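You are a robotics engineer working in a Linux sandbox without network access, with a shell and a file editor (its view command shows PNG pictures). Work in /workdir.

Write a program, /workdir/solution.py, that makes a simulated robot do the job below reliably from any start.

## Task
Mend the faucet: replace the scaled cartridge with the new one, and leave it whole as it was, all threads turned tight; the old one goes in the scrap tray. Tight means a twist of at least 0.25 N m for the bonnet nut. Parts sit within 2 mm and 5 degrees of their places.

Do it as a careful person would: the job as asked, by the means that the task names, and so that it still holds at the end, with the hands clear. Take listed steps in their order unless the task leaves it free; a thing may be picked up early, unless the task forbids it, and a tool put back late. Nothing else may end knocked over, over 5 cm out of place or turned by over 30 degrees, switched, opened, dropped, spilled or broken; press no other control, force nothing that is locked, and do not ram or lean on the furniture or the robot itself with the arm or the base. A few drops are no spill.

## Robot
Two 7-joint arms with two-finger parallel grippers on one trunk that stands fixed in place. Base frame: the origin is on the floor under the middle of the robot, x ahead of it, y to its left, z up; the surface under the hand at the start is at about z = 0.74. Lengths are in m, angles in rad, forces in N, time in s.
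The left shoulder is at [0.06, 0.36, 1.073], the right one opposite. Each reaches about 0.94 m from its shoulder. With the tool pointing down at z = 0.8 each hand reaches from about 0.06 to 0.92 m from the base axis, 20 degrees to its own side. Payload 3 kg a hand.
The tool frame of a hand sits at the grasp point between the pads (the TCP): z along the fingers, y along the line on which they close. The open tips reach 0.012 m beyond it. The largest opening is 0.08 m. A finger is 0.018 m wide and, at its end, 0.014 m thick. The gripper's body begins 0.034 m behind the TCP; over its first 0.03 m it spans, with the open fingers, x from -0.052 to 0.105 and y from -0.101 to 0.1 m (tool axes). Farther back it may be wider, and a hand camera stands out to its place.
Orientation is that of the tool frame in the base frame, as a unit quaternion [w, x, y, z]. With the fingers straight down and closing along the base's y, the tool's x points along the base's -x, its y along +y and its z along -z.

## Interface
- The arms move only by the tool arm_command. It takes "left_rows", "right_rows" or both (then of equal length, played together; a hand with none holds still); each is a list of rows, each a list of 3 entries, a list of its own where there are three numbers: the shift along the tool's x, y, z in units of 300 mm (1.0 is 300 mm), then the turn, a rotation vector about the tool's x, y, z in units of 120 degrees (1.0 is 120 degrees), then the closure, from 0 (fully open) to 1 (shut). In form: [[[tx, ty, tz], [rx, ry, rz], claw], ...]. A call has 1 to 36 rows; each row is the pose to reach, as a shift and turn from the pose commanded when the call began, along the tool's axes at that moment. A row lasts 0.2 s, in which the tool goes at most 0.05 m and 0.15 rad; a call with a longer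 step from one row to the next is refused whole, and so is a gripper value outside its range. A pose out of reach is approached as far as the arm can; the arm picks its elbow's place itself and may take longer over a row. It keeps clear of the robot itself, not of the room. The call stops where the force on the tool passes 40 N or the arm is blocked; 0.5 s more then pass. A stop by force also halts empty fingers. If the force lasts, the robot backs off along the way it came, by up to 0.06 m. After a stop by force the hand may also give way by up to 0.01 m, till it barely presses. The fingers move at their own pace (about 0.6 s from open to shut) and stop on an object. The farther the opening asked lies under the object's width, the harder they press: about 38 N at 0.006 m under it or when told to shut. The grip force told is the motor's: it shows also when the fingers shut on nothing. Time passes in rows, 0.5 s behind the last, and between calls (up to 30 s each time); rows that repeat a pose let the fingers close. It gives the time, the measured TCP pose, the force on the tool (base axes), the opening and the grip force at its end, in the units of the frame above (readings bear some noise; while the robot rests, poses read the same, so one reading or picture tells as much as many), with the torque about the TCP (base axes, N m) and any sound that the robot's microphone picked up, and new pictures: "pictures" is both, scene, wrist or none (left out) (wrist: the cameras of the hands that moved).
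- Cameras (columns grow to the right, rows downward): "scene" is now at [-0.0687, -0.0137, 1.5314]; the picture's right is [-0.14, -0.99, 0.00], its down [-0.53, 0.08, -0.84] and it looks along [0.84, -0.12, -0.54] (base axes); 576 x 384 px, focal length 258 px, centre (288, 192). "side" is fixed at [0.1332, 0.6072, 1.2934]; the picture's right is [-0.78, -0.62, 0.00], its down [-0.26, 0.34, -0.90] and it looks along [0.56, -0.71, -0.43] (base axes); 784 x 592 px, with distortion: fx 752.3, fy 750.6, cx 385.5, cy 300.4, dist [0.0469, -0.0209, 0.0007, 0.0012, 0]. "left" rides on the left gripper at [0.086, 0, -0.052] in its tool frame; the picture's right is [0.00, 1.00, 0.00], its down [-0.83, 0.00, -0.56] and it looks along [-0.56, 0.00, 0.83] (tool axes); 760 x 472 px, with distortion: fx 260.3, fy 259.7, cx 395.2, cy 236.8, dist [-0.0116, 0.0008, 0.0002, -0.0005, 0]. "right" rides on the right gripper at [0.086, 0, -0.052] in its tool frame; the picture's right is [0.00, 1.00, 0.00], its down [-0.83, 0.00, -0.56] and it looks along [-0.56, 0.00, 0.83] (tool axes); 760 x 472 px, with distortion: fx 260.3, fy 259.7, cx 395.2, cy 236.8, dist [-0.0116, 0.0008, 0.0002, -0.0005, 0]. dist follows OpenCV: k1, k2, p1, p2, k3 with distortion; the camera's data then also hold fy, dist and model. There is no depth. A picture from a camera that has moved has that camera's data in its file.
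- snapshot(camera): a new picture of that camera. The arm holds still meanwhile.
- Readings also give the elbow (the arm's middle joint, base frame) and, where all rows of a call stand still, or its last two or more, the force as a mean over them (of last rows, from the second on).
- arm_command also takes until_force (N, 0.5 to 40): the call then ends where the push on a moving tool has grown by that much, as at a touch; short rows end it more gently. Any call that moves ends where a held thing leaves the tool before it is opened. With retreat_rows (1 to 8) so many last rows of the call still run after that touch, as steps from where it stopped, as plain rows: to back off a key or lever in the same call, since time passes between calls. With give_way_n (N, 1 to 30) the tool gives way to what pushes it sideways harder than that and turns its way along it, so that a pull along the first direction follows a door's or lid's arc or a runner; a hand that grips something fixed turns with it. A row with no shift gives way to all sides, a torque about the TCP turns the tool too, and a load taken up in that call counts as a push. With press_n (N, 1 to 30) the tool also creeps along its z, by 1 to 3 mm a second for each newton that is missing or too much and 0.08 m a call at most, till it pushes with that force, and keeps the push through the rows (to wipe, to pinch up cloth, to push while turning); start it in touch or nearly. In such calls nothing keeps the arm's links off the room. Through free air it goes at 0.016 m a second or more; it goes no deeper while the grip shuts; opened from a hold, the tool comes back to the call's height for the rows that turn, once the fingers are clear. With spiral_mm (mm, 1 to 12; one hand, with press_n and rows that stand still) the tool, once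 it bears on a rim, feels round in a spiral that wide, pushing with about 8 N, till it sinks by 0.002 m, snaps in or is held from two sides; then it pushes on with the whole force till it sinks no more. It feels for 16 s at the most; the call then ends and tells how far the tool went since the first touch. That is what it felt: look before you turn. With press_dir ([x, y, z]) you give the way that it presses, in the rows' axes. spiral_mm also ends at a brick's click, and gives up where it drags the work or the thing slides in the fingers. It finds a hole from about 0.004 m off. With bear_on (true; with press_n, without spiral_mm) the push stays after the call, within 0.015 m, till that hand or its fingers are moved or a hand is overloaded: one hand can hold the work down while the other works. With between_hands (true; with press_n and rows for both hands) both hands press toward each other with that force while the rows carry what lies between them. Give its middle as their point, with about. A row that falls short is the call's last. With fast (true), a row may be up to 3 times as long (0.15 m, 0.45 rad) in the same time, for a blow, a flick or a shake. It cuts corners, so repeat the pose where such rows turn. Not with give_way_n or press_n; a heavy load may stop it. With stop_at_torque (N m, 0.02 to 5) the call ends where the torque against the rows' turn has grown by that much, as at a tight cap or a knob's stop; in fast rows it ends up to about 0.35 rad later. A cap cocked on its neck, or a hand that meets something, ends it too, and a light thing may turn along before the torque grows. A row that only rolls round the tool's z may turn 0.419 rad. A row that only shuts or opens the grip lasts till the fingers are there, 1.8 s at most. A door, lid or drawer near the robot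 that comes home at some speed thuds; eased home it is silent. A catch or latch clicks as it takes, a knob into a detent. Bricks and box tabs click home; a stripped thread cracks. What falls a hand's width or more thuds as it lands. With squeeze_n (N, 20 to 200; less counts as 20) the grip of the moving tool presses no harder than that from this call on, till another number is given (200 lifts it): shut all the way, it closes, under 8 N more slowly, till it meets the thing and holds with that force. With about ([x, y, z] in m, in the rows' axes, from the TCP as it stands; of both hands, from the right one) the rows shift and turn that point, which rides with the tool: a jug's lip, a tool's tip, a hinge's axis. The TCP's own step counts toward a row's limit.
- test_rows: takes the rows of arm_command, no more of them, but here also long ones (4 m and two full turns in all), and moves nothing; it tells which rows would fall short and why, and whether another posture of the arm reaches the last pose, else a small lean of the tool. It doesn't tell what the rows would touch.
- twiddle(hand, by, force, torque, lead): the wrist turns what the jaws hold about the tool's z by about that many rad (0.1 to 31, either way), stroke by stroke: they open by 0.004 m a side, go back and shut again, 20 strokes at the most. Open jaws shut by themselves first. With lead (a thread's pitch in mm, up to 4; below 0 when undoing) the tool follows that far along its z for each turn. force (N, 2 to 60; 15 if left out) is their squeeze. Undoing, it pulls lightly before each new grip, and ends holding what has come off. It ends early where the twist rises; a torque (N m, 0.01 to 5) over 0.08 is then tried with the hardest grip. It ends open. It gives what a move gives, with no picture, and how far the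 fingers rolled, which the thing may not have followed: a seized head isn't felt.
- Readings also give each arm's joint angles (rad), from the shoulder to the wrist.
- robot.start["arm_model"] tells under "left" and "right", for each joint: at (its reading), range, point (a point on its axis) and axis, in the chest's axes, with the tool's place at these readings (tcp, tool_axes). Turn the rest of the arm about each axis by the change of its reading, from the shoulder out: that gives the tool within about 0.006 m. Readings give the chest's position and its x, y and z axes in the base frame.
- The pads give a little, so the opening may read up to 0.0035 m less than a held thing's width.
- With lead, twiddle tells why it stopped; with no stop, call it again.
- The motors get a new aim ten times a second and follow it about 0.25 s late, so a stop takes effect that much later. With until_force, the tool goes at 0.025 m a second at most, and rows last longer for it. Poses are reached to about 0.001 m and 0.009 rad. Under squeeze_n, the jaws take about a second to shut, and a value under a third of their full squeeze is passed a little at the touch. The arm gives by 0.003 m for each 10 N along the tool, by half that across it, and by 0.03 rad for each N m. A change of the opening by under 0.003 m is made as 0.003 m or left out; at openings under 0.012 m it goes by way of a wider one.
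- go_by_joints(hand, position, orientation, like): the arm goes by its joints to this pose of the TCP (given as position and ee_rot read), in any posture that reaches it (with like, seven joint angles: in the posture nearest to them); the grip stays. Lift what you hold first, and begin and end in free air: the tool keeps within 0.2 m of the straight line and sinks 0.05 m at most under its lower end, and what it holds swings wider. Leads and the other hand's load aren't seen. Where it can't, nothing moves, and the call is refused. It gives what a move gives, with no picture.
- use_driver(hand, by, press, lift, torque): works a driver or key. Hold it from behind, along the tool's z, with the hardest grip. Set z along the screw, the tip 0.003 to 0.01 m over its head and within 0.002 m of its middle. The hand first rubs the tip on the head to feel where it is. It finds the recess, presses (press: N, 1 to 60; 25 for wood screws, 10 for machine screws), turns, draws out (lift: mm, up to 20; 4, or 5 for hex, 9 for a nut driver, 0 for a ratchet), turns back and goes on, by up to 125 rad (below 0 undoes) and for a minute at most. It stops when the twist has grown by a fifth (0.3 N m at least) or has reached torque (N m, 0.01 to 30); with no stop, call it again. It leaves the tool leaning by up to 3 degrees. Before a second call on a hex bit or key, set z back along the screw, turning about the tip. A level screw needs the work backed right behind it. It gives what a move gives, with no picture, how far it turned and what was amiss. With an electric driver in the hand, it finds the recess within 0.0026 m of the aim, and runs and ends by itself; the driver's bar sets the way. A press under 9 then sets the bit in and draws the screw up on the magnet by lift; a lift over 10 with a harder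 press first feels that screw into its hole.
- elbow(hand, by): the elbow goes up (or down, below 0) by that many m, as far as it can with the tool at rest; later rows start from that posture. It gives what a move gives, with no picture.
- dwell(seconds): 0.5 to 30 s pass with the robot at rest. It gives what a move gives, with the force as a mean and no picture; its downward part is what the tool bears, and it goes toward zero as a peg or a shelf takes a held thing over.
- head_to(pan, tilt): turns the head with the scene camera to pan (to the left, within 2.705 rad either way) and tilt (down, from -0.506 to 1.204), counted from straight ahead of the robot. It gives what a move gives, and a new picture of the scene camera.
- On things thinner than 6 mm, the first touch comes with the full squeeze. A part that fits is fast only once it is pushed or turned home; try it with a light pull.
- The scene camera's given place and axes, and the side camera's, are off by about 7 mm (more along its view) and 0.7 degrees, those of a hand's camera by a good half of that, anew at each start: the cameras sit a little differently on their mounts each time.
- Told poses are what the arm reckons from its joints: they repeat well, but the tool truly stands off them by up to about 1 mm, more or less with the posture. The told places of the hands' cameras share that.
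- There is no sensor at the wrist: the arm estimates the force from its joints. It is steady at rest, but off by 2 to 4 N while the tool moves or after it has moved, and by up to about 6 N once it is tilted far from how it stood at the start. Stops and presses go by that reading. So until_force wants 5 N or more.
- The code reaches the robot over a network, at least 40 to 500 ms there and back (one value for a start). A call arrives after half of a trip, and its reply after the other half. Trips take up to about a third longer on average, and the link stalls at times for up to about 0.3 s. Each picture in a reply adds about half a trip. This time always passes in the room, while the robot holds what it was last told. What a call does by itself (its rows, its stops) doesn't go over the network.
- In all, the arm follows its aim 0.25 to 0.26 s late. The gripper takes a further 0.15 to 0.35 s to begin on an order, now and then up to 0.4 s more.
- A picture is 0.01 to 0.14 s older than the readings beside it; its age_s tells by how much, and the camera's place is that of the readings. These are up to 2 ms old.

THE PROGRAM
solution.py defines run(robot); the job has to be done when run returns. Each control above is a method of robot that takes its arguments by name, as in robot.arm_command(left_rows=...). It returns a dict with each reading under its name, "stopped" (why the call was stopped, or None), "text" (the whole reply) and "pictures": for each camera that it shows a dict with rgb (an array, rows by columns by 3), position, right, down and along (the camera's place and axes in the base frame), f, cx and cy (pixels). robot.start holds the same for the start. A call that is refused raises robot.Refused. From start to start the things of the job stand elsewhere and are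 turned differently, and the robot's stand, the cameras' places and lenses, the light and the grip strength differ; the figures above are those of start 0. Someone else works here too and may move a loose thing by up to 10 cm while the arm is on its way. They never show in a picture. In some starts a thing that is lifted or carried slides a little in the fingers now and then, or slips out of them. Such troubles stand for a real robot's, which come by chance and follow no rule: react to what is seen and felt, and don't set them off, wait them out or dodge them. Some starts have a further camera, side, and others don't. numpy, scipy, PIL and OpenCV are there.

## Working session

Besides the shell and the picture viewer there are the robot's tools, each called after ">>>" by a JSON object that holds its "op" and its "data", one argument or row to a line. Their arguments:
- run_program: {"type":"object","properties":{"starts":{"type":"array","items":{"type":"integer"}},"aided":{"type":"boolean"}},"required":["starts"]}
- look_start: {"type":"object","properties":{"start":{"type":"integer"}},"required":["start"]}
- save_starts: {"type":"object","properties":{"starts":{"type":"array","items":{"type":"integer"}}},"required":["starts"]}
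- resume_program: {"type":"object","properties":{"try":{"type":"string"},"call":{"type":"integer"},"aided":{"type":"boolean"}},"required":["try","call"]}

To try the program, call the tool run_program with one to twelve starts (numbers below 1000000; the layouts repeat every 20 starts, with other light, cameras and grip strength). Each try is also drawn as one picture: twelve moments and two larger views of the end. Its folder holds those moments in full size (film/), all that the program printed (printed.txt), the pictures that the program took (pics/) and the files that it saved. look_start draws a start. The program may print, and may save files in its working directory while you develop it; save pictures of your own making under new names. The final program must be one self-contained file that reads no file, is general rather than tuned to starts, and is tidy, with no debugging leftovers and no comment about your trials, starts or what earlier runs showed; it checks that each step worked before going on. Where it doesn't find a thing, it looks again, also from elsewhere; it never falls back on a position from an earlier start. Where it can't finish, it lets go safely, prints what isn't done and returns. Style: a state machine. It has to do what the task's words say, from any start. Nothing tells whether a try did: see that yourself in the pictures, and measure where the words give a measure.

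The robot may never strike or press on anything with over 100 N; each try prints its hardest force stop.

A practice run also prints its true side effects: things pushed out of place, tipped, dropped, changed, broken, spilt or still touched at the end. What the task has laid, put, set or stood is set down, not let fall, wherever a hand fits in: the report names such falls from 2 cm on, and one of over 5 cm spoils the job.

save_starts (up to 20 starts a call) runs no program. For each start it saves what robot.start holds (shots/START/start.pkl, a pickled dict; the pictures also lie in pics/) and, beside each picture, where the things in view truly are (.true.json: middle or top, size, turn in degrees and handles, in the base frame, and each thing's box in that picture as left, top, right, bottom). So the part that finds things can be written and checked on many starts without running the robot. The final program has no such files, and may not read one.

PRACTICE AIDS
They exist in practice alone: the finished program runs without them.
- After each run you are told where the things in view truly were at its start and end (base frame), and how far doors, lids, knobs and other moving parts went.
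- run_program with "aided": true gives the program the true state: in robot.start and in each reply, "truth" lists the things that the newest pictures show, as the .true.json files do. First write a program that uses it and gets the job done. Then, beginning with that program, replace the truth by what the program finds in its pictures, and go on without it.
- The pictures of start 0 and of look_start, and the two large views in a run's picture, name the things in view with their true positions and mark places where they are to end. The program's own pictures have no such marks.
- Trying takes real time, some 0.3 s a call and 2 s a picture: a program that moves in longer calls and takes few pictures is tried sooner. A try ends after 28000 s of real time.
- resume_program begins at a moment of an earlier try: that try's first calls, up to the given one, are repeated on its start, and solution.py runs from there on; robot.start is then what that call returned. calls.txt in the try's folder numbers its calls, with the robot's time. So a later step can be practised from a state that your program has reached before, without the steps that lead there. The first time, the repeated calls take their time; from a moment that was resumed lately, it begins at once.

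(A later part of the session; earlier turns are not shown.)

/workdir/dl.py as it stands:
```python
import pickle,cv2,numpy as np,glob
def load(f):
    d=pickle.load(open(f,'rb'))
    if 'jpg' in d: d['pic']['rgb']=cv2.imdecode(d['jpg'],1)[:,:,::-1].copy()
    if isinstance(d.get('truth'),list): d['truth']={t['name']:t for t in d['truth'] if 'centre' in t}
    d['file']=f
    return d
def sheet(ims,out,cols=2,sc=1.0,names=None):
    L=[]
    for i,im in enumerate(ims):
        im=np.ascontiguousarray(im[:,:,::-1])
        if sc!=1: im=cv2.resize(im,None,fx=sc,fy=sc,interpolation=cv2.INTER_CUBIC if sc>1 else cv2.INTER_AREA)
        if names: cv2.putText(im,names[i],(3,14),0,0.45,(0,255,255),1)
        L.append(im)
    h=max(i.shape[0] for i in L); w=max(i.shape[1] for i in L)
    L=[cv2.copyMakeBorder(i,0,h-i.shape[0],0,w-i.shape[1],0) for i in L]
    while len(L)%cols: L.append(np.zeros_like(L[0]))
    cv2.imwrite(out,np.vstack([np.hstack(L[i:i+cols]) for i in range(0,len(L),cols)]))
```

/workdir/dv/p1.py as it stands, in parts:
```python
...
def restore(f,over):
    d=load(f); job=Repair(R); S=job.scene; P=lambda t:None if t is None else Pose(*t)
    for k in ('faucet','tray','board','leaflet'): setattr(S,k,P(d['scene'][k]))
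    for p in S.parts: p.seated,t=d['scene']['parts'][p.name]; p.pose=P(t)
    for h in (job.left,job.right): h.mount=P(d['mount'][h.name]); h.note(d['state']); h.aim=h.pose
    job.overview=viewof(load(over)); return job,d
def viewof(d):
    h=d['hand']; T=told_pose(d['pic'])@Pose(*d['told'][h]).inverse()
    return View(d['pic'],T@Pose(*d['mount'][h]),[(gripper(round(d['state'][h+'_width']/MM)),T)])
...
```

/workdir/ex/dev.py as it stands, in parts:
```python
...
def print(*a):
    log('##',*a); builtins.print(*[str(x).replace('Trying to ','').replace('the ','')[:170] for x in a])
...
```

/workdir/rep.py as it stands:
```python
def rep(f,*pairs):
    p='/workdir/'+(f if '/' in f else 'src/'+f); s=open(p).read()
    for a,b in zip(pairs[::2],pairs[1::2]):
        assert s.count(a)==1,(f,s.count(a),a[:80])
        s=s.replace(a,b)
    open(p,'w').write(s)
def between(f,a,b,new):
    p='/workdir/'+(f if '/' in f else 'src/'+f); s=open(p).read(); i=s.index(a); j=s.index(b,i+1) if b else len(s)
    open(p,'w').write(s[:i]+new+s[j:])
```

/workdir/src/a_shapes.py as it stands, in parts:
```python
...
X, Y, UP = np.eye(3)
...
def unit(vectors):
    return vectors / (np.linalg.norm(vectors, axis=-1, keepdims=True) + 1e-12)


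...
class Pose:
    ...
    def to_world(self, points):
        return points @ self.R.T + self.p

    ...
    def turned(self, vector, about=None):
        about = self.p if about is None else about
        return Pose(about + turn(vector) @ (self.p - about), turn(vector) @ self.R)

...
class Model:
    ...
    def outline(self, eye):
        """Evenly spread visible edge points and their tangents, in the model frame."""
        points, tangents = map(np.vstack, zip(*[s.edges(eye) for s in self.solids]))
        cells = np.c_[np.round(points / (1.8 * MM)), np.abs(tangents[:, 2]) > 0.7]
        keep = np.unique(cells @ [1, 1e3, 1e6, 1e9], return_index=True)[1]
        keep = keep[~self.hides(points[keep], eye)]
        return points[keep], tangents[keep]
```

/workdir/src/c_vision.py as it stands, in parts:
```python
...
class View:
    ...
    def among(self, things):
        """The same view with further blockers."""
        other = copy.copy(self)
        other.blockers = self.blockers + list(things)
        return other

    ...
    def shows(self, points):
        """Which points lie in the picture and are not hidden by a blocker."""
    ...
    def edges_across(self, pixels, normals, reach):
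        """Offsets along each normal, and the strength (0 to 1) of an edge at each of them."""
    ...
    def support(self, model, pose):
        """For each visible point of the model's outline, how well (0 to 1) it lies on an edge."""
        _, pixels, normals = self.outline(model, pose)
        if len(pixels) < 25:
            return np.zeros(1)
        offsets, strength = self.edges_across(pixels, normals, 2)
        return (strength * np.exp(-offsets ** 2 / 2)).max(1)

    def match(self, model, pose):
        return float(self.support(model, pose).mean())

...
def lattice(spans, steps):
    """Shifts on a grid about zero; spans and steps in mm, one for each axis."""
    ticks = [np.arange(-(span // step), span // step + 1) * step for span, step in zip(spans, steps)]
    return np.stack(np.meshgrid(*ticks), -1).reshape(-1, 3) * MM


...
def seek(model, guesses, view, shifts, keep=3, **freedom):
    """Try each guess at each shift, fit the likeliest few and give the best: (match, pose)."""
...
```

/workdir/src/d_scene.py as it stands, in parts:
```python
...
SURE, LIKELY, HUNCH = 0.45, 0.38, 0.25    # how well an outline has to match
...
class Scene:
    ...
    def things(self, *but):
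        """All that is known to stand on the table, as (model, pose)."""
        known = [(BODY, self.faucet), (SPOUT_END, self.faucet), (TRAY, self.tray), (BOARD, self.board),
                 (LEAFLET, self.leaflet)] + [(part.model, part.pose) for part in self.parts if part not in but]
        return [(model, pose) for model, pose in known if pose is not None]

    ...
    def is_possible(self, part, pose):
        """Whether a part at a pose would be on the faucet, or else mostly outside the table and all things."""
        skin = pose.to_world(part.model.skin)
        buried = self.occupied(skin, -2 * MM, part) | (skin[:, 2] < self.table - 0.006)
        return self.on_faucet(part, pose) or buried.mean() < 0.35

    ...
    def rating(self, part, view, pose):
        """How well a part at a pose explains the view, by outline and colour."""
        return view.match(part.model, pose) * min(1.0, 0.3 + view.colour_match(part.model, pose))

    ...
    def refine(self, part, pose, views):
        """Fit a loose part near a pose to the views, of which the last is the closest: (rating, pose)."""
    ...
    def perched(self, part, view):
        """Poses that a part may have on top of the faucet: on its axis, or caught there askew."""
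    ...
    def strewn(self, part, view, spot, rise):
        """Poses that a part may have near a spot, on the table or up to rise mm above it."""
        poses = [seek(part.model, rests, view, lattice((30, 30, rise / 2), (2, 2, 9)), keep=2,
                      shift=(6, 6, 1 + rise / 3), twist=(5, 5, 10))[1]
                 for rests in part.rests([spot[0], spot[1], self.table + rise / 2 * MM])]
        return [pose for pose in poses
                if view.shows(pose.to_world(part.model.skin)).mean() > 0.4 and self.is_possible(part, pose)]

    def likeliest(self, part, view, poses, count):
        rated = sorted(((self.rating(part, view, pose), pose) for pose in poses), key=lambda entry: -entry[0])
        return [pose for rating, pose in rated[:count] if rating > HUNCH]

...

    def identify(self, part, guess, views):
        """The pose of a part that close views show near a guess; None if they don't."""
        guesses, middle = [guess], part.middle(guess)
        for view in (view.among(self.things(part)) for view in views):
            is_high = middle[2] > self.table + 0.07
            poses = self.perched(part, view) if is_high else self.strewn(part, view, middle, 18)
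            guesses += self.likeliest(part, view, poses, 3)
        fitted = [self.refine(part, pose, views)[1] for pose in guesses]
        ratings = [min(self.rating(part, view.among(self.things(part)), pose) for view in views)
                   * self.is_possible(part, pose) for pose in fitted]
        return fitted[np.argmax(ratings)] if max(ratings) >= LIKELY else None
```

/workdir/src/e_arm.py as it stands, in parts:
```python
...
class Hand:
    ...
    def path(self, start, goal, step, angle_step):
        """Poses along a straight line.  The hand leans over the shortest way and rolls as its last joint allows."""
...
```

```bash
cd /workdir; sleep 30; pgrep -f q7; cat /tmp/q7a.txt /tmp/q7b.txt | python -c "
import sys,re
rows=[]
for l in sys.stdin:
    m=re.search(r'\] (\d) old (\S+) (\S+) (\S+) new (\S+) (\S+) (\S+)',l); n,o,oe,ot,w,we,wt=map(float,m.groups()); rows.append((w,l.strip(),we,wt,o))
good=[r for r in rows if (r[2]<8 and abs(r[3])<15)]; bad=[r for r in rows if r not in good and r[2]!=999]
print('good',len(good)); [print('  ',r[1]) for r in sorted(good)[:8]]
print('good, old<.42'); [print('  ',r[1]) for r in good if r[4]<.42]
print('bad',len(bad)); [print('  ',r[1]) for r in sorted(bad)[::-1][:14]]
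"
```

```text
good 124
   040_start85 handle [13, 14] 2 old 0.49 2 -1 new 0.51 2 -1
   048_start102 handle [13, 14] 2 old 0.52 2 -2 new 0.54 2 -2
   049_start108 nut [41, 42] 2 old 0.51 3 1 new 0.54 3 1
   047_start101 cartridge [97, 98] 2 old 0.52 5 -2 new 0.56 5 -2
   040_start82 cartridge [37, 38] 2 old 0.52 2 4 new 0.57 2 2
   040_start89 dome [27, 28] 2 old 0.56 2 0 new 0.57 2 0
   040_start84 dome [19, 20] 2 old 0.53 1 -1 new 0.58 1 -1
   040_start87 handle [78, 79] 2 old 0.54 3 0 new 0.58 3 0
good, old<.42
   040_start82 handle [13, 14] 2 old 0.23 11 153 new 0.61 1 0
   041_start85 handle [13, 14] 2 old 0.34 10 84 new 0.59 2 2
   043_start91 handle [29, 30] 2 old 0.34 7 -177 new 0.69 2 0
   049_start108 dome [19, 20] 2 old 0.34 2 0 new 0.60 2 0
   049_start108 dome [30, 31] 2 old 0.39 2 0 new 0.60 3 0
   049_start115 handle [80, 81] 2 old 0.28 4 1 new 0.60 4 0
   049_start115 handle [90, 91] 2 old 0.23 1 -1 new 0.62 1 -2
   049_start119 handle [13, 14] 2 old 0.19 4 0 new 0.62 4 0
   049_start119 handle [23, 24] 2 old 0.19 4 0 new 0.62 4 0
bad 51
   046_start100 dome [77] 1 old 0.60 723 -3 new 0.63 680 56
   047_start101 dome [24, 25] 2 old 0.11 159 90 new 0.56 211 75
   049_start108 cartridge [50] 1 old 0.38 275 88 new 0.38 275 88
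   049_start108 cartridge [58] 1 old 0.36 278 91 new 0.35 278 91
   043_start91 handle [15, 16] 2 old 0.19 378 -162 new 0.35 378 -162
   040_start89 dome [111] 1 old 0.35 327 -51 new 0.35 327 -51
   049_start109 dome [95, 96] 2 old 0.19 293 -55 new 0.33 295 -126
   049_start108 cartridge [55, 56] 2 old 0.14 99 14 new 0.33 92 29
   049_start108 dome [24, 25] 2 old 0.25 295 -37 new 0.31 264 -119
   043_start94 handle [14, 15] 2 old 0.15 946 -168 new 0.31 938 -162
   043_start91 handle [24, 25] 2 old 0.17 376 -163 new 0.31 376 -163
   049_start109 dome [104, 105] 2 old 0.23 360 146 new 0.30 372 54
   049_start108 dome [26, 27] 2 old 0.31 292 -118 new 0.30 292 -118
   049_start112 dome [79, 80] 2 old 0.24 234 73 new 0.29 234 73
```

```bash
cd /workdir; python - <<'EOF'
import sys; sys.path.insert(0,'/workdir')
from dl import *
ims=[load(glob.glob(f'runs/{r}/{n:03d}_*.pkl')[0])['pic']['rgb'] for r,n in (('046_start100',76),('046_start100',77),('047_start101',24),('047_start101',25))]
sheet(ims,'/tmp/a.png',2,0.8,['76','77','24','25'])
EOF
grep -n -B8 -A3 "pic 77 " runs/046_start100/log.txt | cut -c1-220; grep -n -B8 -A5 "pic 24 " runs/047_start101/log.txt | cut -c1-220
```

```text
426-  refine trim dome r 0.19 [869.8 -570.9 783.8] yaw 90 tilt 60 ERR mid [589.8 -1099.9 25.7] tilt 60 true 90
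427-  refine trim dome r 0.17 [869.4 -551.2 772.4] yaw -76 tilt 32 ERR mid [591.6 -1107.3 21.2] tilt 32 true 90
428-  refine trim dome r 0.48 [837.9 -484.8 767.0] yaw 92 tilt 91 ERR mid [558.2 -1050.5 -1.4] tilt 91 true 90
429-  refine trim dome r 0.36 [869.5 -574.7 782.9] yaw -12 tilt 147 ERR mid [579.0 -1119.3 -1.6] tilt 147 true 90
430-  refine trim dome r 0.31 [891.3 -518.0 776.5] yaw -177 tilt 28 ERR mid [602.1 -1065.1 25.9] tilt 28 true 90
431-  examine trim dome None None 8.5s
432-   c208 t777 r n12  p[0.4612, -0.5999, 1.0796] j567 [-0.082, 1.068, -0.476] w 0.0796 F[0.4, 0.8, -0.1] Tz -0.01  
433-   c209 t781 l n14  p[0.8872, 0.526, 0.8881] j567 [0.312, 0.649, -0.143] w 0.08 F[-2.3, 0.8, 0.6] Tz -0.06  
434:   c210 pic 77 left 
435-  refine trim dome r 0.07 [938.0 520.1 752.0] yaw 79 tilt 27 ERR mid [659.0 -16.9 1.5] tilt 27 true 90
436-  refine trim dome r 0.59 [966.4 511.2 782.9] yaw -0 tilt 146 ERR mid [675.3 -34.6 -1.4] tilt 146 true 90
437-  refine trim dome r 0.43 [910.5 506.6 773.3] yaw -9 tilt 34 ERR mid [641.6 -39.7 21.6] tilt 34 true 90
137-   c75 t200 r n19  p[0.4592, -0.6003, 1.0798] j567 [0.119, 1.072, -0.639] w 0.0794 F[-0.3, -0.8, 0.1] Tz 0.06  
138-   c76 t203 l n13  p[0.5003, 0.1499, 1.0694] j567 [0.044, 1.045, 0.412] w 0.0802 F[0.1, -1.0, 0.5] Tz -0.1  
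139-   c77 pic 23 left 
140-  faucet True m 0.52 [679.5 -97.1 739.9] yaw 91 tilt 0 ERR [-2.5 2.4 -0.1] yaw 0.7 tilt 0.0 true 0
141-  survey tray [677.8 246.2 739.9] yaw 75 tilt 0 board [691.2 -312.6 739.8] yaw 96 tilt 0 leaflet [871.5 -308.8 740.0] yaw -3 tilt 0
142-  candidates trim dome ['[680.5 -107.9 852.8] yaw 92 tilt 42', '[765.2 -229.3 757.3] yaw 120 tilt 31', '[607.6 141.9 767.9] yaw 1 tilt 61', '[697.4 225.2 767.2] yaw -12 tilt 54'] 16.0s
143-   c78 t223 l n13  p[0.4595, 0.6002, 1.0797] j567 [-0.103, 1.073, -0.463] w 0.0802 F[0.3, -2.7, -0.6] Tz 0.0  
144-   c79 t227 r n15  p[0.7505, -0.217, 0.8887] j567 [-0.454, 0.976, 0.859] w 0.0794 F[0.1, 0.4, -0.6] Tz 0.06  
145:   c80 pic 24 right 
146-   c81 t230 r n10  p[0.753, -0.2288, 0.8889] j567 [-0.621, 1.019, -0.278] w 0.0794 F[-1.6, -0.2, -0.4] Tz 0.2  
147-   c82 pic 25 right 
148-  refine trim dome r 0.13 [771.2 -253.9 767.0] yaw 120 tilt 33 ERR mid [105.7 -145.7 -96.5] tilt 33 true 50
149-  refine trim dome r 0.60 [787.7 -246.9 792.7] yaw 4 tilt 125 ERR mid [111.6 -149.5 -98.5] tilt 125 true 50
150-  refine trim dome r 0.25 [751.0 -248.4 775.9] yaw 4 tilt 60 ERR mid [108.0 -147.7 -94.3] tilt 60 true 50
```

View /tmp/a.png

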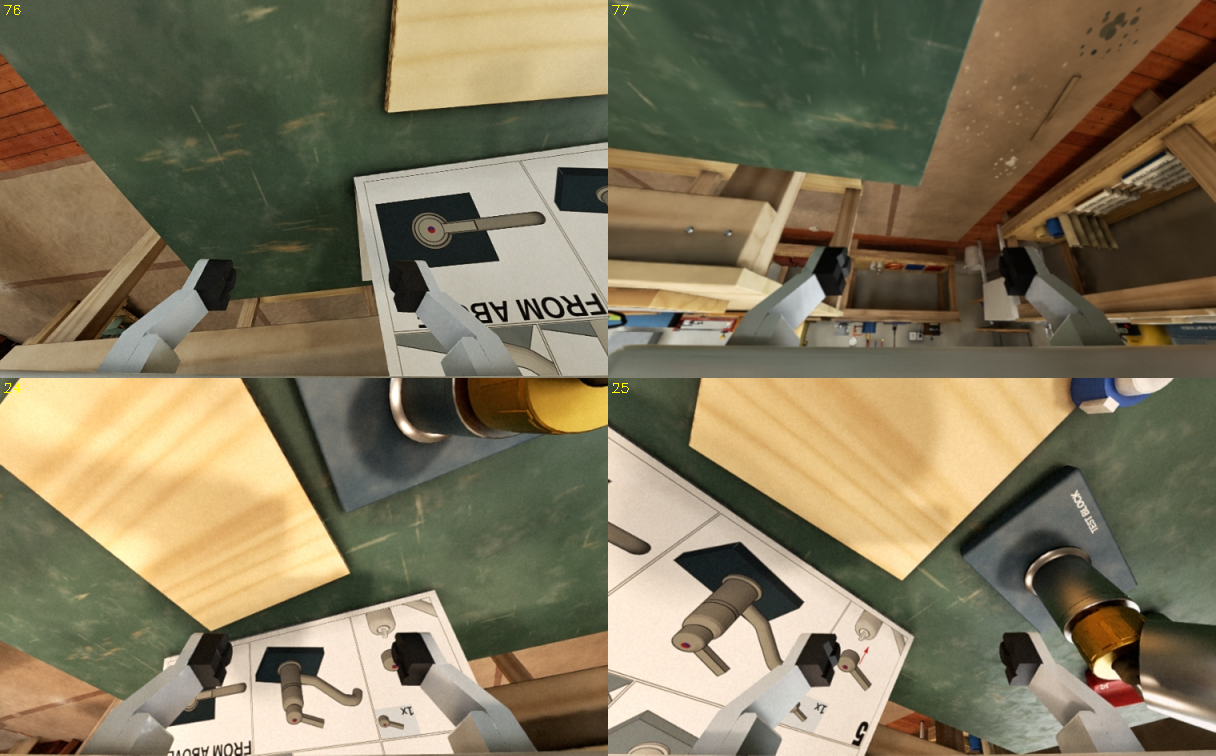

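```bash
cd /workdir; cat > dv/q9.py <<'EOF'
import sys,re; sys.path.insert(0,'/workdir')
from dv.p1 import *
from dl import sheet
ims=[]
for run,name,ns in (('runs/047_start101','trim dome',(24,25)),('runs/046_start100','trim dome',(77,))):
    F=lambda n:glob.glob(f'{run}/{int(n):03d}_*')[0]
    job,d=restore(F(ns[-1]),F(5)); S=job.scene; part=next(p for p in S.parts if p.name==name); guess=part.pose; part.pose=None
    views=[viewof(load(F(n))) for n in ns]
    guesses,middle=[guess],part.middle(guess); vs=[v.among(S.things(part)) for v in views]
    for v in vs:
        poses=S.perched(part,v) if middle[2]>S.table+0.07 else S.strewn(part,v,middle,18); guesses+=S.likeliest(part,v,poses,3)
    fitted=[S.refine(part,p,views)[1] for p in guesses]; fitted=[p for p in fitted if S.is_possible(part,p)]
    al=[[seek(part.model,[p],v,lattice((4,4,0),(1,1,1)),shift=(1,1,1),twist=(1,1,1))[1] for v in vs] for p in fitted]
    new=[min(S.rating(part,v,q) for v,q in zip(vs,a)) for a in al]; j=np.argmax(new)
    for v,q,n in zip(vs,al[j],ns):
        im=load(F(n))['pic']['rgb'].copy(); _,px,_=v.outline(part.model,q)
        print(run,n,q.p*1000,len(px),v.shows(q.to_world(part.model.skin)).mean(),S.rating(part,v,q))
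        for x,y in px: cv2.circle(im,(round(x),round(y)),1,(255,0,255),-1)
        ims.append(im)
sheet(ims,'/tmp/a.png',2,0.8,['24','25','77'])
EOF
OMP_NUM_THREADS=1 python dv/q9.py
```

```text
runs/047_start101 24 [ 784.53 -244.75  792.99] 159 1.0 0.5630999092935066
runs/047_start101 25 [ 788.13 -249.42  792.47] 221 0.9967105263157895 0.6660081689091402
runs/046_start100 77 [969.7  509.12 780.69] 221 1.0 0.6279030661144995
```

View /tmp/a.png

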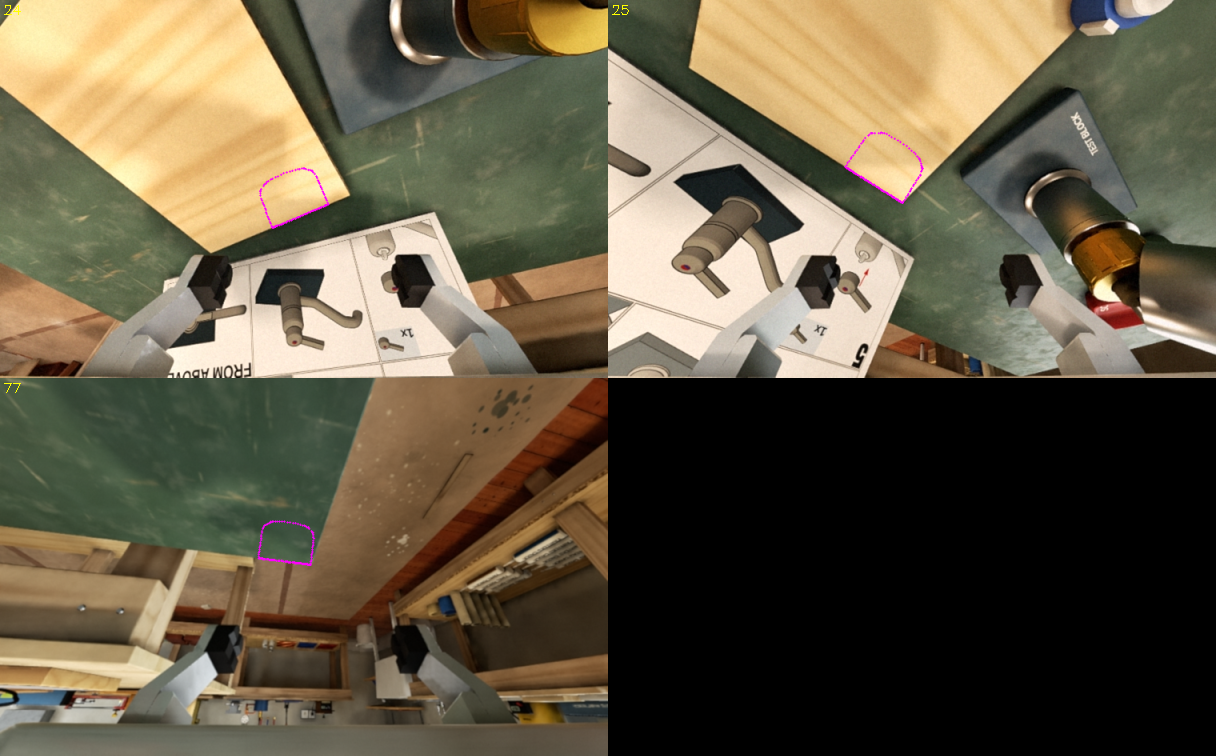

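```bash
cd /workdir; cp -r src src_bak_049; python - <<'EOF'
from rep import *
rep('c_vision.py','''        """For each visible point of the model's outline, how well (0 to 1) it lies on an edge."""
        _, pixels, normals = self.outline(model, pose)
        if len(pixels) < 25:
            return np.zeros(1)
        offsets, strength = self.edges_across(pixels, normals, 2)
''','''        """How well (0 to 1) each visible point of the outline lies on an edge.  Those that coincide count once."""
        _, pixels, normals = self.outline(model, pose)
        if len(pixels) < 25:
            return np.zeros(1)
        apart = np.unique(pixels // 2 @ [1, 1e4], return_index=True)[1]
        offsets, strength = self.edges_across(pixels[apart], normals[apart], 2)
''')
between('d_scene.py','    def identify(',None,'''    def identify(self, part, guess, views):
        """The pose of a part that close views show near a guess; None if they don't."""
        def rating(pose, view):
            """The views may disagree by a few millimetres."""
            aligned = seek(part.model, [pose], view, lattice((4, 4, 0), (1, 1, 1)), shift=(1, 1, 1), twist=(1, 1, 1))
            return self.rating(part, view, aligned[1]) * self.is_possible(part, pose)

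        guesses, middle = [guess], part.middle(guess)
        views = [view.among(self.things(part)) for view in views]
        for view in views:
            is_high = middle[2] > self.table + 0.07
            poses = self.perched(part, view) if is_high else self.strewn(part, view, middle, 18)
            guesses += self.likeliest(part, view, poses, 3)
        fitted = [self.refine(part, pose, views)[1] for pose in guesses]
        ratings = [min(rating(pose, view) for view in views) for pose in fitted]
        return fitted[np.argmax(ratings)] if max(ratings) >= SURE else None
''')
EOF
tail -22 src/d_scene.py; (OMP_NUM_THREADS=1 python dv/q7.py 0 > /tmp/q7c.txt 2>&1 &) ; (OMP_NUM_THREADS=1 python dv/q7.py 1 > /tmp/q7d.txt 2>&1 &); sleep 570; cat /tmp/q7c.txt /tmp/q7d.txt | wc -l
```

```text
        spots = view.clutter(np.stack([x, y, 0 * x + self.table + 0.02], -1))
        places = [self.perched(part, view)] + [self.strewn(part, view, spot, 6) for spot in spots
                                               if self.is_on_table(view, spot)]
        found = [pose for poses in places for pose in self.likeliest(part, view, poses, 1)]
        return sorted(found, key=lambda pose: np.linalg.norm(pose.p - self.faucet.p) - self.rating(part, view, pose))

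    def identify(self, part, guess, views):
        """The pose of a part that close views show near a guess; None if they don't."""
        def rating(pose, view):
            """The views may disagree by a few millimetres."""
            aligned = seek(part.model, [pose], view, lattice((4, 4, 0), (1, 1, 1)), shift=(1, 1, 1), twist=(1, 1, 1))
            return self.rating(part, view, aligned[1]) * self.is_possible(part, pose)

        guesses, middle = [guess], part.middle(guess)
        views = [view.among(self.things(part)) for view in views]
        for view in views:
            is_high = middle[2] > self.table + 0.07
            poses = self.perched(part, view) if is_high else self.strewn(part, view, middle, 18)
            guesses += self.likeliest(part, view, poses, 3)
        fitted = [self.refine(part, pose, views)[1] for pose in guesses]
        ratings = [min(rating(pose, view) for view in views) for pose in fitted]
        return fitted[np.argmax(ratings)] if max(ratings) >= SURE else None
115
```

```bash
cd /workdir; grep -n "^##\|^==" runs/049_start114/log.txt | cut -c1-160; grep -n "^##\|^==" runs/049_start109/log.txt | cut -c1-160;  grep -n "^##\|^==" runs/049_start112/log.txt | cut -c1-160
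```

```text
1:== SURVEY t 0.0
32:== PULL_HANDLE t 42.3
64:== PULL_DOME t 88.3
97:== UNSCREW_NUT t 128.7
178:## EMULATED DROP bonnet nut [0.4564, 0.0675, 0.8387]
181:## Trying to unscrew the bonnet nut: the right hand lost its hold
182:== RECOVER t 271.4
188:== UNSCREW_NUT t 284.2
207:== SCRAP_OLD t 308.7
244:== SEAT_NEW t 367.2
291:== SCREW_NUT t 413.1
312:## EMULATED DROP bonnet nut [0.4799, 0.0537, 0.819]
315:## Trying to screw the bonnet nut tight: the right hand lost its hold
316:== RECOVER t 441.0
322:== SCREW_NUT t 453.9
380:## Trying to screw the bonnet nut tight: the bonnet nut does not stay in its place
381:== RECOVER t 545.2
383:== SCREW_NUT t 552.6
422:## Trying to screw the bonnet nut tight: the bonnet nut does not stay in its place
423:== RECOVER t 601.2
425:== SCREW_NUT t 608.6
657:== PRESS_DOME t 918.9
703:== PRESS_HANDLE t 973.2
755:== INSPECT t 1032.0
771:## The faucet is mended.
1:== SURVEY t 0.0
33:== PULL_HANDLE t 34.3
65:== PULL_DOME t 78.0
98:== UNSCREW_NUT t 117.3
179:## EMULATED DROP bonnet nut [0.6023, -0.0906, 0.8523]
182:## Trying to unscrew the bonnet nut: the right hand lost its hold
183:== RECOVER t 256.2
189:== UNSCREW_NUT t 269.4
208:== SCRAP_OLD t 287.6
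255:== SEAT_NEW t 359.8
292:## unwind [-0.068, 0.714, 0.902, 2.035, -0.956, 0.703, 0.909]
340:== SCREW_NUT t 464.7
363:## Trying to screw the bonnet nut tight: the bonnet nut can't be brought to its place
364:== RECOVER t 491.3
376:== SCREW_NUT t 513.9
575:== PRESS_DOME t 770.8
619:## Trying to press the trim dome on: the right hand lost its hold
620:== RECOVER t 821.4
626:== PRESS_DOME t 834.3
686:## EMULATED DROP trim dome [0.4761, -0.0641, 0.8274]
689:## Trying to press the trim dome on: the left hand lost its hold
690:== RECOVER t 926.3
696:== PRESS_DOME t 939.4
746:## EMULATED DROP trim dome [0.5822, -0.0976, 0.9112]
749:## Trying to press the trim dome on: the right hand lost its hold
750:== RECOVER t 1014.5
756:== PRESS_DOME t 1027.1
822:== PRESS_HANDLE t 1098.6
824:## unwind [0.01, 1.068, 0.846, 1.119, -0.766, 1.26, -1.302]
844:## Trying to press the handle on: the right hand lost its hold
845:== RECOVER t 1128.5
851:== PRESS_HANDLE t 1141.0
891:## Trying to press the handle on: the right hand lost its hold
892:== RECOVER t 1195.4
898:== PRESS_HANDLE t 1208.1
966:== INSPECT t 1291.0
982:## The faucet is mended.
1:== SURVEY t 0.0
32:== PULL_HANDLE t 35.8
54:## Trying to pull the handle off: the right hand lost its hold
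55:== RECOVER t 66.8
61:== PULL_HANDLE t 78.2
83:== PULL_DOME t 102.3
100:## Trying to pull the trim dome off: the right hand lost its hold
101:== RECOVER t 129.5
107:== PULL_DOME t 141.1
123:## Trying to pull the trim dome off: the right hand lost its hold
124:== RECOVER t 157.2
130:== PULL_DOME t 168.8
147:## EMULATED DROP trim dome [0.6876, -0.0568, 0.9308]
150:## Trying to pull the trim dome off: the right hand lost its hold
151:== RECOVER t 189.9
157:== PULL_DOME t 201.7
205:== UNSCREW_NUT t 255.2
300:== SCRAP_OLD t 387.3
340:== SEAT_NEW t 433.7
360:## EMULATED DROP new cartridge [0.7724, -0.1597, 0.9113]
363:## Trying to put the new cartridge in: the right hand lost its hold
364:== RECOVER t 460.4
370:== SEAT_NEW t 472.2
429:== SCREW_NUT t 536.6
549:== PRESS_DOME t 685.6
566:## EMULATED DROP trim dome [0.5199, -0.1334, 0.8991]
569:## Trying to press the trim dome on: the right hand lost its hold
570:== RECOVER t 706.4
576:== PRESS_DOME t 718.0
646:== PRESS_HANDLE t 799.9
693:== INSPECT t 846.0
710:## The faucet is mended.
```

```bash
cd /workdir; sed -n 322,440p runs/049_start114/log.txt | grep -v "^   c[0-9]* t" | cut -c1-170; sed -n 340,376p runs/049_start109/log.txt | cut -c1-190
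```

```text
== SCREW_NUT t 453.9
   c222 pic 50 right 
  faucet True m 0.64 [630.7 -48.3 739.0] yaw 90 tilt 0 ERR [-1.3 0.2 -1.0] yaw 0.2 tilt 0.0 true 0
  survey tray [638.3 254.1 738.9] yaw 85 tilt 0 board [653.9 -307.7 738.9] yaw 105 tilt 0 leaflet [831.3 -253.0 738.9] yaw -1 tilt 0
  candidates bonnet nut ['[472.5 84.0 768.4] yaw 180 tilt 180', '[621.2 -52.4 841.8] yaw 88 tilt 23', '[1018.6 64.6 766.8] yaw 107 tilt 91', '[1019.6 64.9 766.3] yaw 108 
   c225 pic 51 right 
   c227 pic 52 right 
  refine bonnet nut r 0.66 [474.2 86.3 765.1] yaw 180 tilt 179 ERR mid [-0.5 0.4 -1.1] tilt 179 true 180
  refine bonnet nut r 0.66 [474.2 86.3 765.1] yaw -180 tilt 179 ERR mid [-0.5 0.4 -1.1] tilt 179 true 180
  refine bonnet nut r 0.63 [474.6 86.3 738.9] yaw 0 tilt 0 ERR mid [-0.4 0.3 -0.9] tilt 0 true 180
  refine bonnet nut r 0.26 [489.8 77.5 755.9] yaw -161 tilt 44 ERR mid [6.2 -11.8 12.4] tilt 44 true 180
  refine bonnet nut r 0.66 [474.2 86.3 765.1] yaw 180 tilt 179 ERR mid [-0.5 0.4 -1.1] tilt 179 true 180
  refine bonnet nut r 0.63 [474.6 86.3 738.9] yaw 0 tilt 0 ERR mid [-0.4 0.3 -0.9] tilt 0 true 180
  refine bonnet nut r 0.50 [474.4 88.7 755.3] yaw -85 tilt 42 ERR mid [0.4 -6.1 12.1] tilt 42 true 180
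  examine bonnet nut [474.2 86.3 765.1] yaw 180 tilt 179 ERR mid [-0.5 0.4 -1.1] tilt 179 true 180 7.0s
  plan right bonnet nut None 1.5s
  plan right bonnet nut None 1.3s
  plan left bonnet nut None 1.1s
  plan right bonnet nut None 5.6s
  plan left bonnet nut ('[474.5 86.4 759.7] yaw -117 tilt 26', np.float64(0.072)) 0.6s
   c233 pic 53 left 
  refine bonnet nut r 0.68 [474.8 85.9 765.4] yaw 180 tilt 180 ERR mid [-0.1 -0.2 -0.8] tilt 180 true 180
  plan left bonnet nut ('[474.9 85.8 759.7] yaw 159 tilt 26', np.float64(0.072)) 1.0s
   c237 pic 54 left 
  refine bonnet nut r 0.65 [475.0 85.9 765.3] yaw -180 tilt 180 ERR mid [0.0 -0.0 -0.9] tilt 180 true 180
  plan left bonnet nut ('[475.0 86.0 759.7] yaw -142 tilt 26', np.float64(0.072)) 0.4s
   c241 pic 55 left 
  refine bonnet nut r 0.65 [475.1 85.9 765.4] yaw -180 tilt 180 ERR mid [0.1 0.0 -0.8] tilt 180 true 180
  plan left bonnet nut ('[475.1 86.0 759.7] yaw -125 tilt 26', np.float64(0.072)) 0.4s
   c243 pic 56 left 
  refine bonnet nut r 0.66 [475.1 86.0 765.5] yaw -180 tilt 180 ERR mid [0.1 0.0 -0.7] tilt 180 true 180
  plan left bonnet nut ('[475.1 86.0 759.9] yaw -142 tilt 34', np.float64(0.072)) 0.8s
   c245 pic 57 left 
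  refine bonnet nut r 0.65 [475.1 86.2 765.5] yaw -180 tilt 180 ERR mid [0.1 0.2 -0.7] tilt 180 true 180
  plan left bonnet nut ('[475.1 86.2 759.7] yaw 149 tilt 26', np.float64(0.072)) 0.8s
   c249 pic 58 left 
  refine bonnet nut r 0.64 [474.8 86.1 765.2] yaw -180 tilt 179 ERR mid [-0.1 0.2 -1.0] tilt 179 true 180
## Trying to screw the bonnet nut tight: the bonnet nut does not stay in its place
== RECOVER t 545.2
== SCREW_NUT t 552.6
  plan right bonnet nut None 1.4s
  plan right bonnet nut None 1.2s
  plan left bonnet nut None 0.9s
  plan right bonnet nut None 5.5s
  plan left bonnet nut ('[474.9 86.2 759.7] yaw -141 tilt 26', np.float64(0.072)) 0.4s
   c254 pic 59 left 
  refine bonnet nut r 0.65 [475.1 86.1 765.5] yaw -180 tilt 180 ERR mid [0.2 0.1 -0.7] tilt 180 true 180
  plan left bonnet nut ('[475.2 86.1 759.7] yaw 158 tilt 26', np.float64(0.072)) 0.8s
   c258 pic 60 left 
  refine bonnet nut r 0.65 [475.2 86.2 765.5] yaw -180 tilt 180 ERR mid [0.2 0.2 -0.7] tilt 180 true 180
  plan left bonnet nut ('[475.2 86.2 759.7] yaw -146 tilt 26', np.float64(0.072)) 0.3s
   c262 pic 61 left 
  refine bonnet nut r 0.63 [475.2 86.2 765.4] yaw -180 tilt 180 ERR mid [0.2 0.3 -0.8] tilt 180 true 180
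  plan left bonnet nut ('[475.2 86.2 759.9] yaw -143 tilt 34', np.float64(0.072)) 0.8s
   c264 pic 62 left 
  refine bonnet nut r 0.65 [475.3 86.3 765.8] yaw -180 tilt 180 ERR mid [0.3 0.2 -0.4] tilt 180 true 180
  plan left bonnet nut ('[475.3 86.2 759.7] yaw 157 tilt 26', np.float64(0.072)) 0.8s
   c268 pic 63 left 
  refine bonnet nut r 0.64 [475.2 86.1 765.5] yaw -180 tilt 179 ERR mid [0.2 0.1 -0.7] tilt 179 true 180
  plan left bonnet nut ('[475.2 86.1 759.7] yaw -140 tilt 26', np.float64(0.072)) 0.4s
   c272 pic 64 left 
  refine bonnet nut r 0.63 [475.1 86.1 765.3] yaw -180 tilt 180 ERR mid [0.1 0.1 -0.9] tilt 180 true 180
## Trying to screw the bonnet nut tight: the bonnet nut does not stay in its place
== RECOVER t 601.2
== SCREW_NUT t 608.6
  plan right bonnet nut None 1.3s
  plan right bonnet nut None 1.1s
  plan left bonnet nut None 1.0s
  plan right bonnet nut None 2.8s
  plan left bonnet nut ('[475.1 86.1 759.9] yaw -142 tilt 34', np.float64(0.072)) 0.9s
   c275 pic 65 left 
  refine bonnet nut r 0.68 [474.6 86.2 766.0] yaw -180 tilt 179 ERR mid [-0.3 0.0 -0.2] tilt 179 true 180
  plan left bonnet nut ('[474.7 86.0 759.7] yaw 150 tilt 26', np.float64(0.072)) 0.8s
   c279 pic 66 left 
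  refine bonnet nut r 0.60 [474.7 86.3 765.4] yaw -180 tilt 179 ERR mid [-0.1 0.5 -0.8] tilt 179 true 180
  plan left bonnet nut ('[474.9 86.5 759.7] yaw -142 tilt 26', np.float64(0.072)) 0.4s
== SCREW_NUT t 464.7
  plan right bonnet nut None 0.1s
  plan right bonnet nut None 0.1s
  plan left bonnet nut None 0.1s
  plan right bonnet nut ('[612.6 -25.6 767.0] yaw -35 tilt 9', np.float64(0.072)) 2.2s
   c235 t472 r n15  p[0.6713, -0.0137, 0.9172] j567 [-0.232, 0.899, -0.607] w 0.0796 F[2.2, -0.5, -2.2] Tz 0.05  
   c236 t476 r n15  p[0.6128, -0.0256, 0.8987] j567 [-0.103, 0.719, 1.258] w 0.0796 F[1.2, -2.3, -0.7] Tz 0.2  
   c237 t480 r n17 {'until_force': 12} p[0.6123, -0.0258, 0.8175] j567 [-0.096, 0.578, 1.271] w 0.0796 F[-0.5, -0.3, -1.1] Tz 0.18  
   c238 pic 55 right 
  refine bonnet nut r 0.69 [618.5 -29.1 774.0] yaw -40 tilt 144 ERR mid [-0.9 0.1 -1.7] tilt 144 true 146
  plan right bonnet nut ('[612.7 -25.2 765.5] yaw -33 tilt 9', np.float64(0.072)) 0.6s
   c239 t482 r n2  p[0.6122, -0.0258, 0.8175] j567 [-0.098, 0.578, 1.269] w 0.0716 F[-0.5, -0.4, -1.2] Tz 0.18  
   c240 t484 r n4 {'until_force': 12} p[0.6124, -0.0254, 0.8002] j567 [-0.099, 0.548, 1.251] w 0.0716 F[0.1, -1.9, 0.9] Tz -0.04  
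   c241 t486 r n7 {'until_force': 12} p[0.6127, -0.0246, 0.7654] j567 [-0.091, 0.49, 1.251] w 0.0716 F[0.0, 0.0, 1.5] Tz 0.15  
   c242 pic 56 right 
  refine bonnet nut r 0.60 [618.3 -28.9 774.5] yaw -40 tilt 144 ERR mid [-1.1 0.3 -1.3] tilt 144 true 146
   c243 t487 r n1 {'until_force': 12} p[0.6129, -0.0246, 0.7657] j567 [-0.091, 0.49, 1.251] w 0.0716 F[0.0, 0.0, 1.4] Tz 0.15  
   c244 t489 r n2  p[0.6131, -0.0251, 0.7658] j567 [-0.096, 0.497, 1.257] w 0.0481 F[1.3, 0.6, 0.1] Tz 0.11  
   c245 t491 r n6 {'until_force': 12} p[0.613, -0.025, 0.7902] j567 [-0.096, 0.532, 1.251] w 0.0481 F[1.1, -1.1, -3.2] Tz -0.01  
   c246 pic 57 right 
  held bonnet nut m 0.69 [-10.0 -0.0 -8.5] lean 140.1 shift [-2.3 -0.0 -0.9] rot 4 ERR mid [1.0 -0.9 -0.8] tilt 149 true 146
  plan right bonnet nut None 0.0s
  plan right bonnet nut None 0.1s
## Trying to screw the bonnet nut tight: the bonnet nut can't be brought to its place
== RECOVER t 491.3
   c247 t493 r n1  p[0.6124, -0.0249, 0.8187] j567 [-0.098, 0.579, 1.246] w 0.0481 F[1.8, -0.5, -1.5] Tz 0.02  
   c248 t496 r n9  p[0.5616, -0.1184, 0.8193] j567 [0.454, 1.396, 0.562] w 0.0481 F[1.6, -1.6, -0.3] Tz 0.03  
   c249 t498 r n6 {'until_force': 12} p[0.5608, -0.1186, 0.79] j567 [0.449, 1.361, 0.546] w 0.0481 F[-0.2, 0.5, 0.6] Tz 0.1  
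   c250 pic 58 right 
  held bonnet nut m 0.71 [-10.0 -0.0 -8.8] lean 140.4 shift [0.1 0.0 -0.3] rot 0 ERR mid [-0.3 -0.6 -2.1] tilt 90 true 87
   c251 t502 r n21 {'until_force': 6} p[0.5618, -0.1186, 0.7652] j567 [0.445, 1.335, 0.534] w 0.0481 F[1.2, -1.1, 0.3] Tz 0.2  stopped in row 13 (right hand): the force on the tool changed b
   c252 t503 r n2  p[0.5619, -0.1187, 0.7652] j567 [0.442, 1.339, 0.532] w 0.0722 F[0.9, -0.5, 0.2] Tz 0.13  
   c253 t505 r n3  p[0.578, -0.1284, 0.7811] j567 [0.429, 1.396, 0.543] w 0.0722 F[-1.8, -1.3, 1.6] Tz -0.1  
   c254 t506 r n2  p[0.578, -0.1286, 0.8061] j567 [0.433, 1.422, 0.555] w 0.072 F[0.7, -1.8, 1.3] Tz -0.02  
   c255 t507 r n2  p[0.5781, -0.1285, 0.806] j567 [0.433, 1.422, 0.555] w 0.0799 F[0.7, -1.8, 1.3] Tz -0.02  
   c256 t514 r n0 {'seconds': 6} p[0.5781, -0.1285, 0.8059] j567 [0.433, 1.422, 0.555] w 0.0799 F[0.6, -1.8, 1.3] Tz -0.02  
== SCREW_NUT t 513.9
```

```bash
cd /workdir; cat > dv/q7s.py <<'EOF'
import sys,re
rows=[]
for l in sys.stdin:
    m=re.search(r'\] (\d) old (\S+) (\S+) (\S+) new (\S+) (\S+) (\S+)',l); n,o,oe,ot,w,we,wt=map(float,m.groups()); rows.append((w,l.strip(),we,wt,o))
good=[r for r in rows if (r[2]<8 and abs(r[3])<15)]; bad=[r for r in rows if r not in good and r[2]!=999]
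print('good',len(good)); [print('  ',r[1]) for r in sorted(good)[:6]]
print('bad',len(bad)); [print('  ',r[1]) for r in sorted(bad)[::-1][:6]]
EOF
while pgrep -f q7.py >/dev/null; do sleep 5; done; cat /tmp/q7c.txt /tmp/q7d.txt | python dv/q7s.py; grep -h nut /tmp/q7c.txt /tmp/q7d.txt | wc -l
```

```text
good 124
   040_start85 handle [13, 14] 2 old 0.50 2 -1 new 0.52 2 -1
   049_start108 nut [41, 42] 2 old 0.52 3 1 new 0.54 3 1
   048_start102 handle [13, 14] 2 old 0.54 2 -2 new 0.56 2 -2
   040_start89 dome [24, 25] 2 old 0.54 2 0 new 0.57 2 0
   047_start101 cartridge [97, 98] 2 old 0.54 4 -1 new 0.57 5 -2
   040_start82 cartridge [37, 38] 2 old 0.52 2 1 new 0.58 2 2
bad 51
   047_start101 dome [24, 25] 2 old 0.08 164 40 new 0.41 211 75
   046_start100 dome [77] 1 old 0.37 680 56 new 0.37 643 -56
   049_start108 cartridge [50] 1 old 0.36 275 88 new 0.36 275 88
   040_start89 dome [111] 1 old 0.35 327 -51 new 0.36 327 -51
   043_start91 handle [15, 16] 2 old 0.19 378 -162 new 0.34 378 -162
   049_start108 cartridge [58] 1 old 0.34 278 91 new 0.33 278 91
26
```

```bash
cd /workdir; cat > dv/q10.py <<'EOF'
# margin between the true and the flipped pose
import sys,re,ast; sys.path.insert(0,'/workdir')
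from dv.p1 import *
want=sys.argv[1]
for l in open('/tmp/q7c.txt').readlines()+open('/tmp/q7d.txt').readlines():
    m=re.match(r'(\S+) (\w+) (\[.*\]) ',l); run,pn,ns=m.groups(); ns=ast.literal_eval(ns)
    if pn!=want or float(l.split()[-3])<0.5: continue
    F=lambda n:glob.glob(f'runs/{run}/{int(n):03d}_*')[0]
    job,d=restore(F(ns[-1]),F(5)); S=job.scene; part=getattr(S,pn); guess=part.pose; part.pose=None
    T=next((v for kk,v in d['truth'].items() if kk.endswith(part.name)),None)
    if T is None: continue
    views=[viewof(load(F(n))).among(S.things(part)) for n in ns]
    pose=S.identify(part,guess,views)
    axis=unit(np.cross(pose.R[:,2],X+0.3*Y+0.2*UP))
    flip=S.refine(part,pose.turned(math.pi*axis,part.middle(pose)),views)[1]
    out=[]
    for p in (pose,flip):
        al=[seek(part.model,[p],v,lattice((4,4,0),(1,1,1)),shift=(1,1,1),twist=(1,1,1))[1] for v in views]
        out.append(([round(S.rating(part,v,a),2) for v,a in zip(views,al)],round(sum((v.support(part.model,a)-.3).sum() for v,a in zip(views,al))),round(math.degrees(p.tilt))))
    print(run,ns,round(T['tilt']),*out,flush=True)
EOF
(OMP_NUM_THREADS=1 python dv/q10.py dome > /tmp/q10d.txt &); OMP_NUM_THREADS=1 python dv/q10.py nut; sleep 45; cat /tmp/q10d.txt
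```

```text
040_start80 [65, 66] 0 ([0.84, 0.84], 162, 0) ([0.48, 0.49], 72, 180)
040_start81 [30, 31] 0 ([0.83, 0.84], 161, 0) ([0.54, 0.55], 93, 179)
040_start83 [30, 31] 0 ([0.79, 0.84], 153, 0) ([0.48, 0.48], 70, 179)
040_start89 [121, 122] 147 ([0.78, 0.8], 154, 147) ([0.63, 0.62], 92, 35)
042_start85 [50, 51] 0 ([0.76, 0.81], 119, 0) ([0.43, 0.4], 40, 178)
048_start103 [30, 31] 40 ([0.85, 0.78], 160, 40) ([0.54, 0.6], 95, 141)
048_start104 [42, 43] 15 ([0.81, 0.71], 147, 16) ([0.48, 0.44], 65, 166)
048_start105 [66, 67] 13 ([0.79, 0.77], 131, 14) ([0.52, 0.5], 69, 167)
048_start106 [30, 31] 35 ([0.91, 0.77], 142, 35) ([0.54, 0.53], 73, 148)
048_start107 [30, 31] 16 ([0.8, 0.78], 136, 17) ([0.27, 0.37], 3, 152)
049_start108 [41, 42] 90 ([0.54, 0.55], 90, 91) ([0.49, 0.61], 78, 92)
049_start109 [30, 31] 146 ([0.68, 0.63], 128, 146) ([0.53, 0.55], 73, 31)
049_start115 [30, 31] 0 ([0.78, 0.84], 158, 0) ([0.54, 0.57], 91, 178)
040_start84 [62, 63] 0 ([0.79, 0.86], 156, 0) ([0.47, 0.49], 71, 180)
040_start86 [30, 31] 0 ([0.84, 0.86], 163, 0) ([0.49, 0.5], 76, 179)
041_start85 [50, 51] 180 ([0.74, 0.78], 180, 179) ([0.58, 0.65], 94, 0)
043_start91 [87, 88] 0 ([0.85, 0.87], 166, 0) ([0.48, 0.53], 80, 179)
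043_start92 [56, 57] 0 ([0.82, 0.86], 161, 0) ([0.47, 0.51], 73, 179)
043_start95 [30, 31] 0 ([0.85, 0.87], 163, 0) ([0.49, 0.5], 76, 179)
043_start96 [30, 31] 180 ([0.8, 0.78], 189, 179) ([0.61, 0.63], 95, 0)
049_start110 [51, 52] 90 ([0.6, 0.61], 83, 90) ([0.67, 0.58], 96, 90)
049_start111 [60, 61] 146 ([0.75, 0.79], 169, 147) ([0.19, 0.32], 1, 30)
049_start114 [30, 31] 141 ([0.79, 0.78], 153, 141) ([0.66, 0.72], 115, 37)
040_start86 [72, 73] 0 ([0.68, 0.82], 111, 0) ([0.27, 0.36], 7, 176)
040_start89 [24, 25] 119 ([0.57, 0.65], 97, 119) ([0.42, 0.48], 38, 63)
047_start101 [40, 41] 18 ([0.83, 0.77], 120, 18) ([0.5, 0.49], 72, 159)
048_start103 [100, 101] 0 ([0.67, 0.78], 105, 0) ([0.31, 0.4], 23, 178)
048_start107 [103, 104] 0 ([0.7, 0.82], 115, 0) ([0.28, 0.4], 17, 175)
049_start108 [19, 20] 180 ([0.66, 0.6], 142, 180) ([0.15, 0.29], -20, 5)
049_start110 [19, 20] 0 ([0.68, 0.77], 103, 0) ([0.28, 0.34], 5, 177)
049_start112 [23, 24] 34 ([0.85, 0.79], 104, 35) ([0.47, 0.45], 57, 138)
049_start118 [21, 22] 0 ([0.78, 0.81], 125, 0) ([0.18, 0.42], -3, 179)
040_start83 [19, 20] 0 ([0.68, 0.72], 98, 0) ([0.26, 0.33], -2, 178)
040_start84 [19, 20] 90 ([0.58, 0.63], 107, 89) ([0.4, 0.46], 32, 99)
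040_start89 [27, 28] 119 ([0.6, 0.68], 121, 119) ([0.4, 0.51], 41, 57)
043_start97 [19, 20] 90 ([0.61, 0.66], 108, 90) ([0.45, 0.48], 38, 96)
043_start98 [19, 20] 0 ([0.73, 0.72], 106, 0) ([0.31, 0.35], 12, 179)
047_start101 [19, 20] 50 ([0.74, 0.76], 119, 49) ([0.46, 0.4], 49, 131)
048_start102 [19, 20] 35 ([0.68, 0.72], 95, 34) ([0.4, 0.41], 38, 145)
048_start104 [25, 26] 35 ([0.84, 0.76], 110, 35) ([0.53, 0.5], 73, 144)
048_start105 [19, 20] 0 ([0.67, 0.68], 89, 0) ([0.49, 0.48], 67, 179)
049_start108 [30, 31] 180 ([0.69, 0.61], 148, 180) ([0.32, 0.36], 9, 9)
049_start109 [89, 90] 0 ([0.71, 0.86], 120, 0) ([0.34, 0.43], 35, 178)
049_start111 [19, 20] 90 ([0.69, 0.68], 111, 90) ([0.33, 0.54], 35, 86)
049_start113 [19, 20] 0 ([0.66, 0.6], 82, 0) ([0.42, 0.33], 30, 175)
049_start116 [19, 20] 0 ([0.71, 0.72], 100, 0) ([0.32, 0.36], 18, 176)
049_start117 [82, 83] 0 ([0.73, 0.75], 107, 0) ([0.31, 0.36], 15, 177)
```

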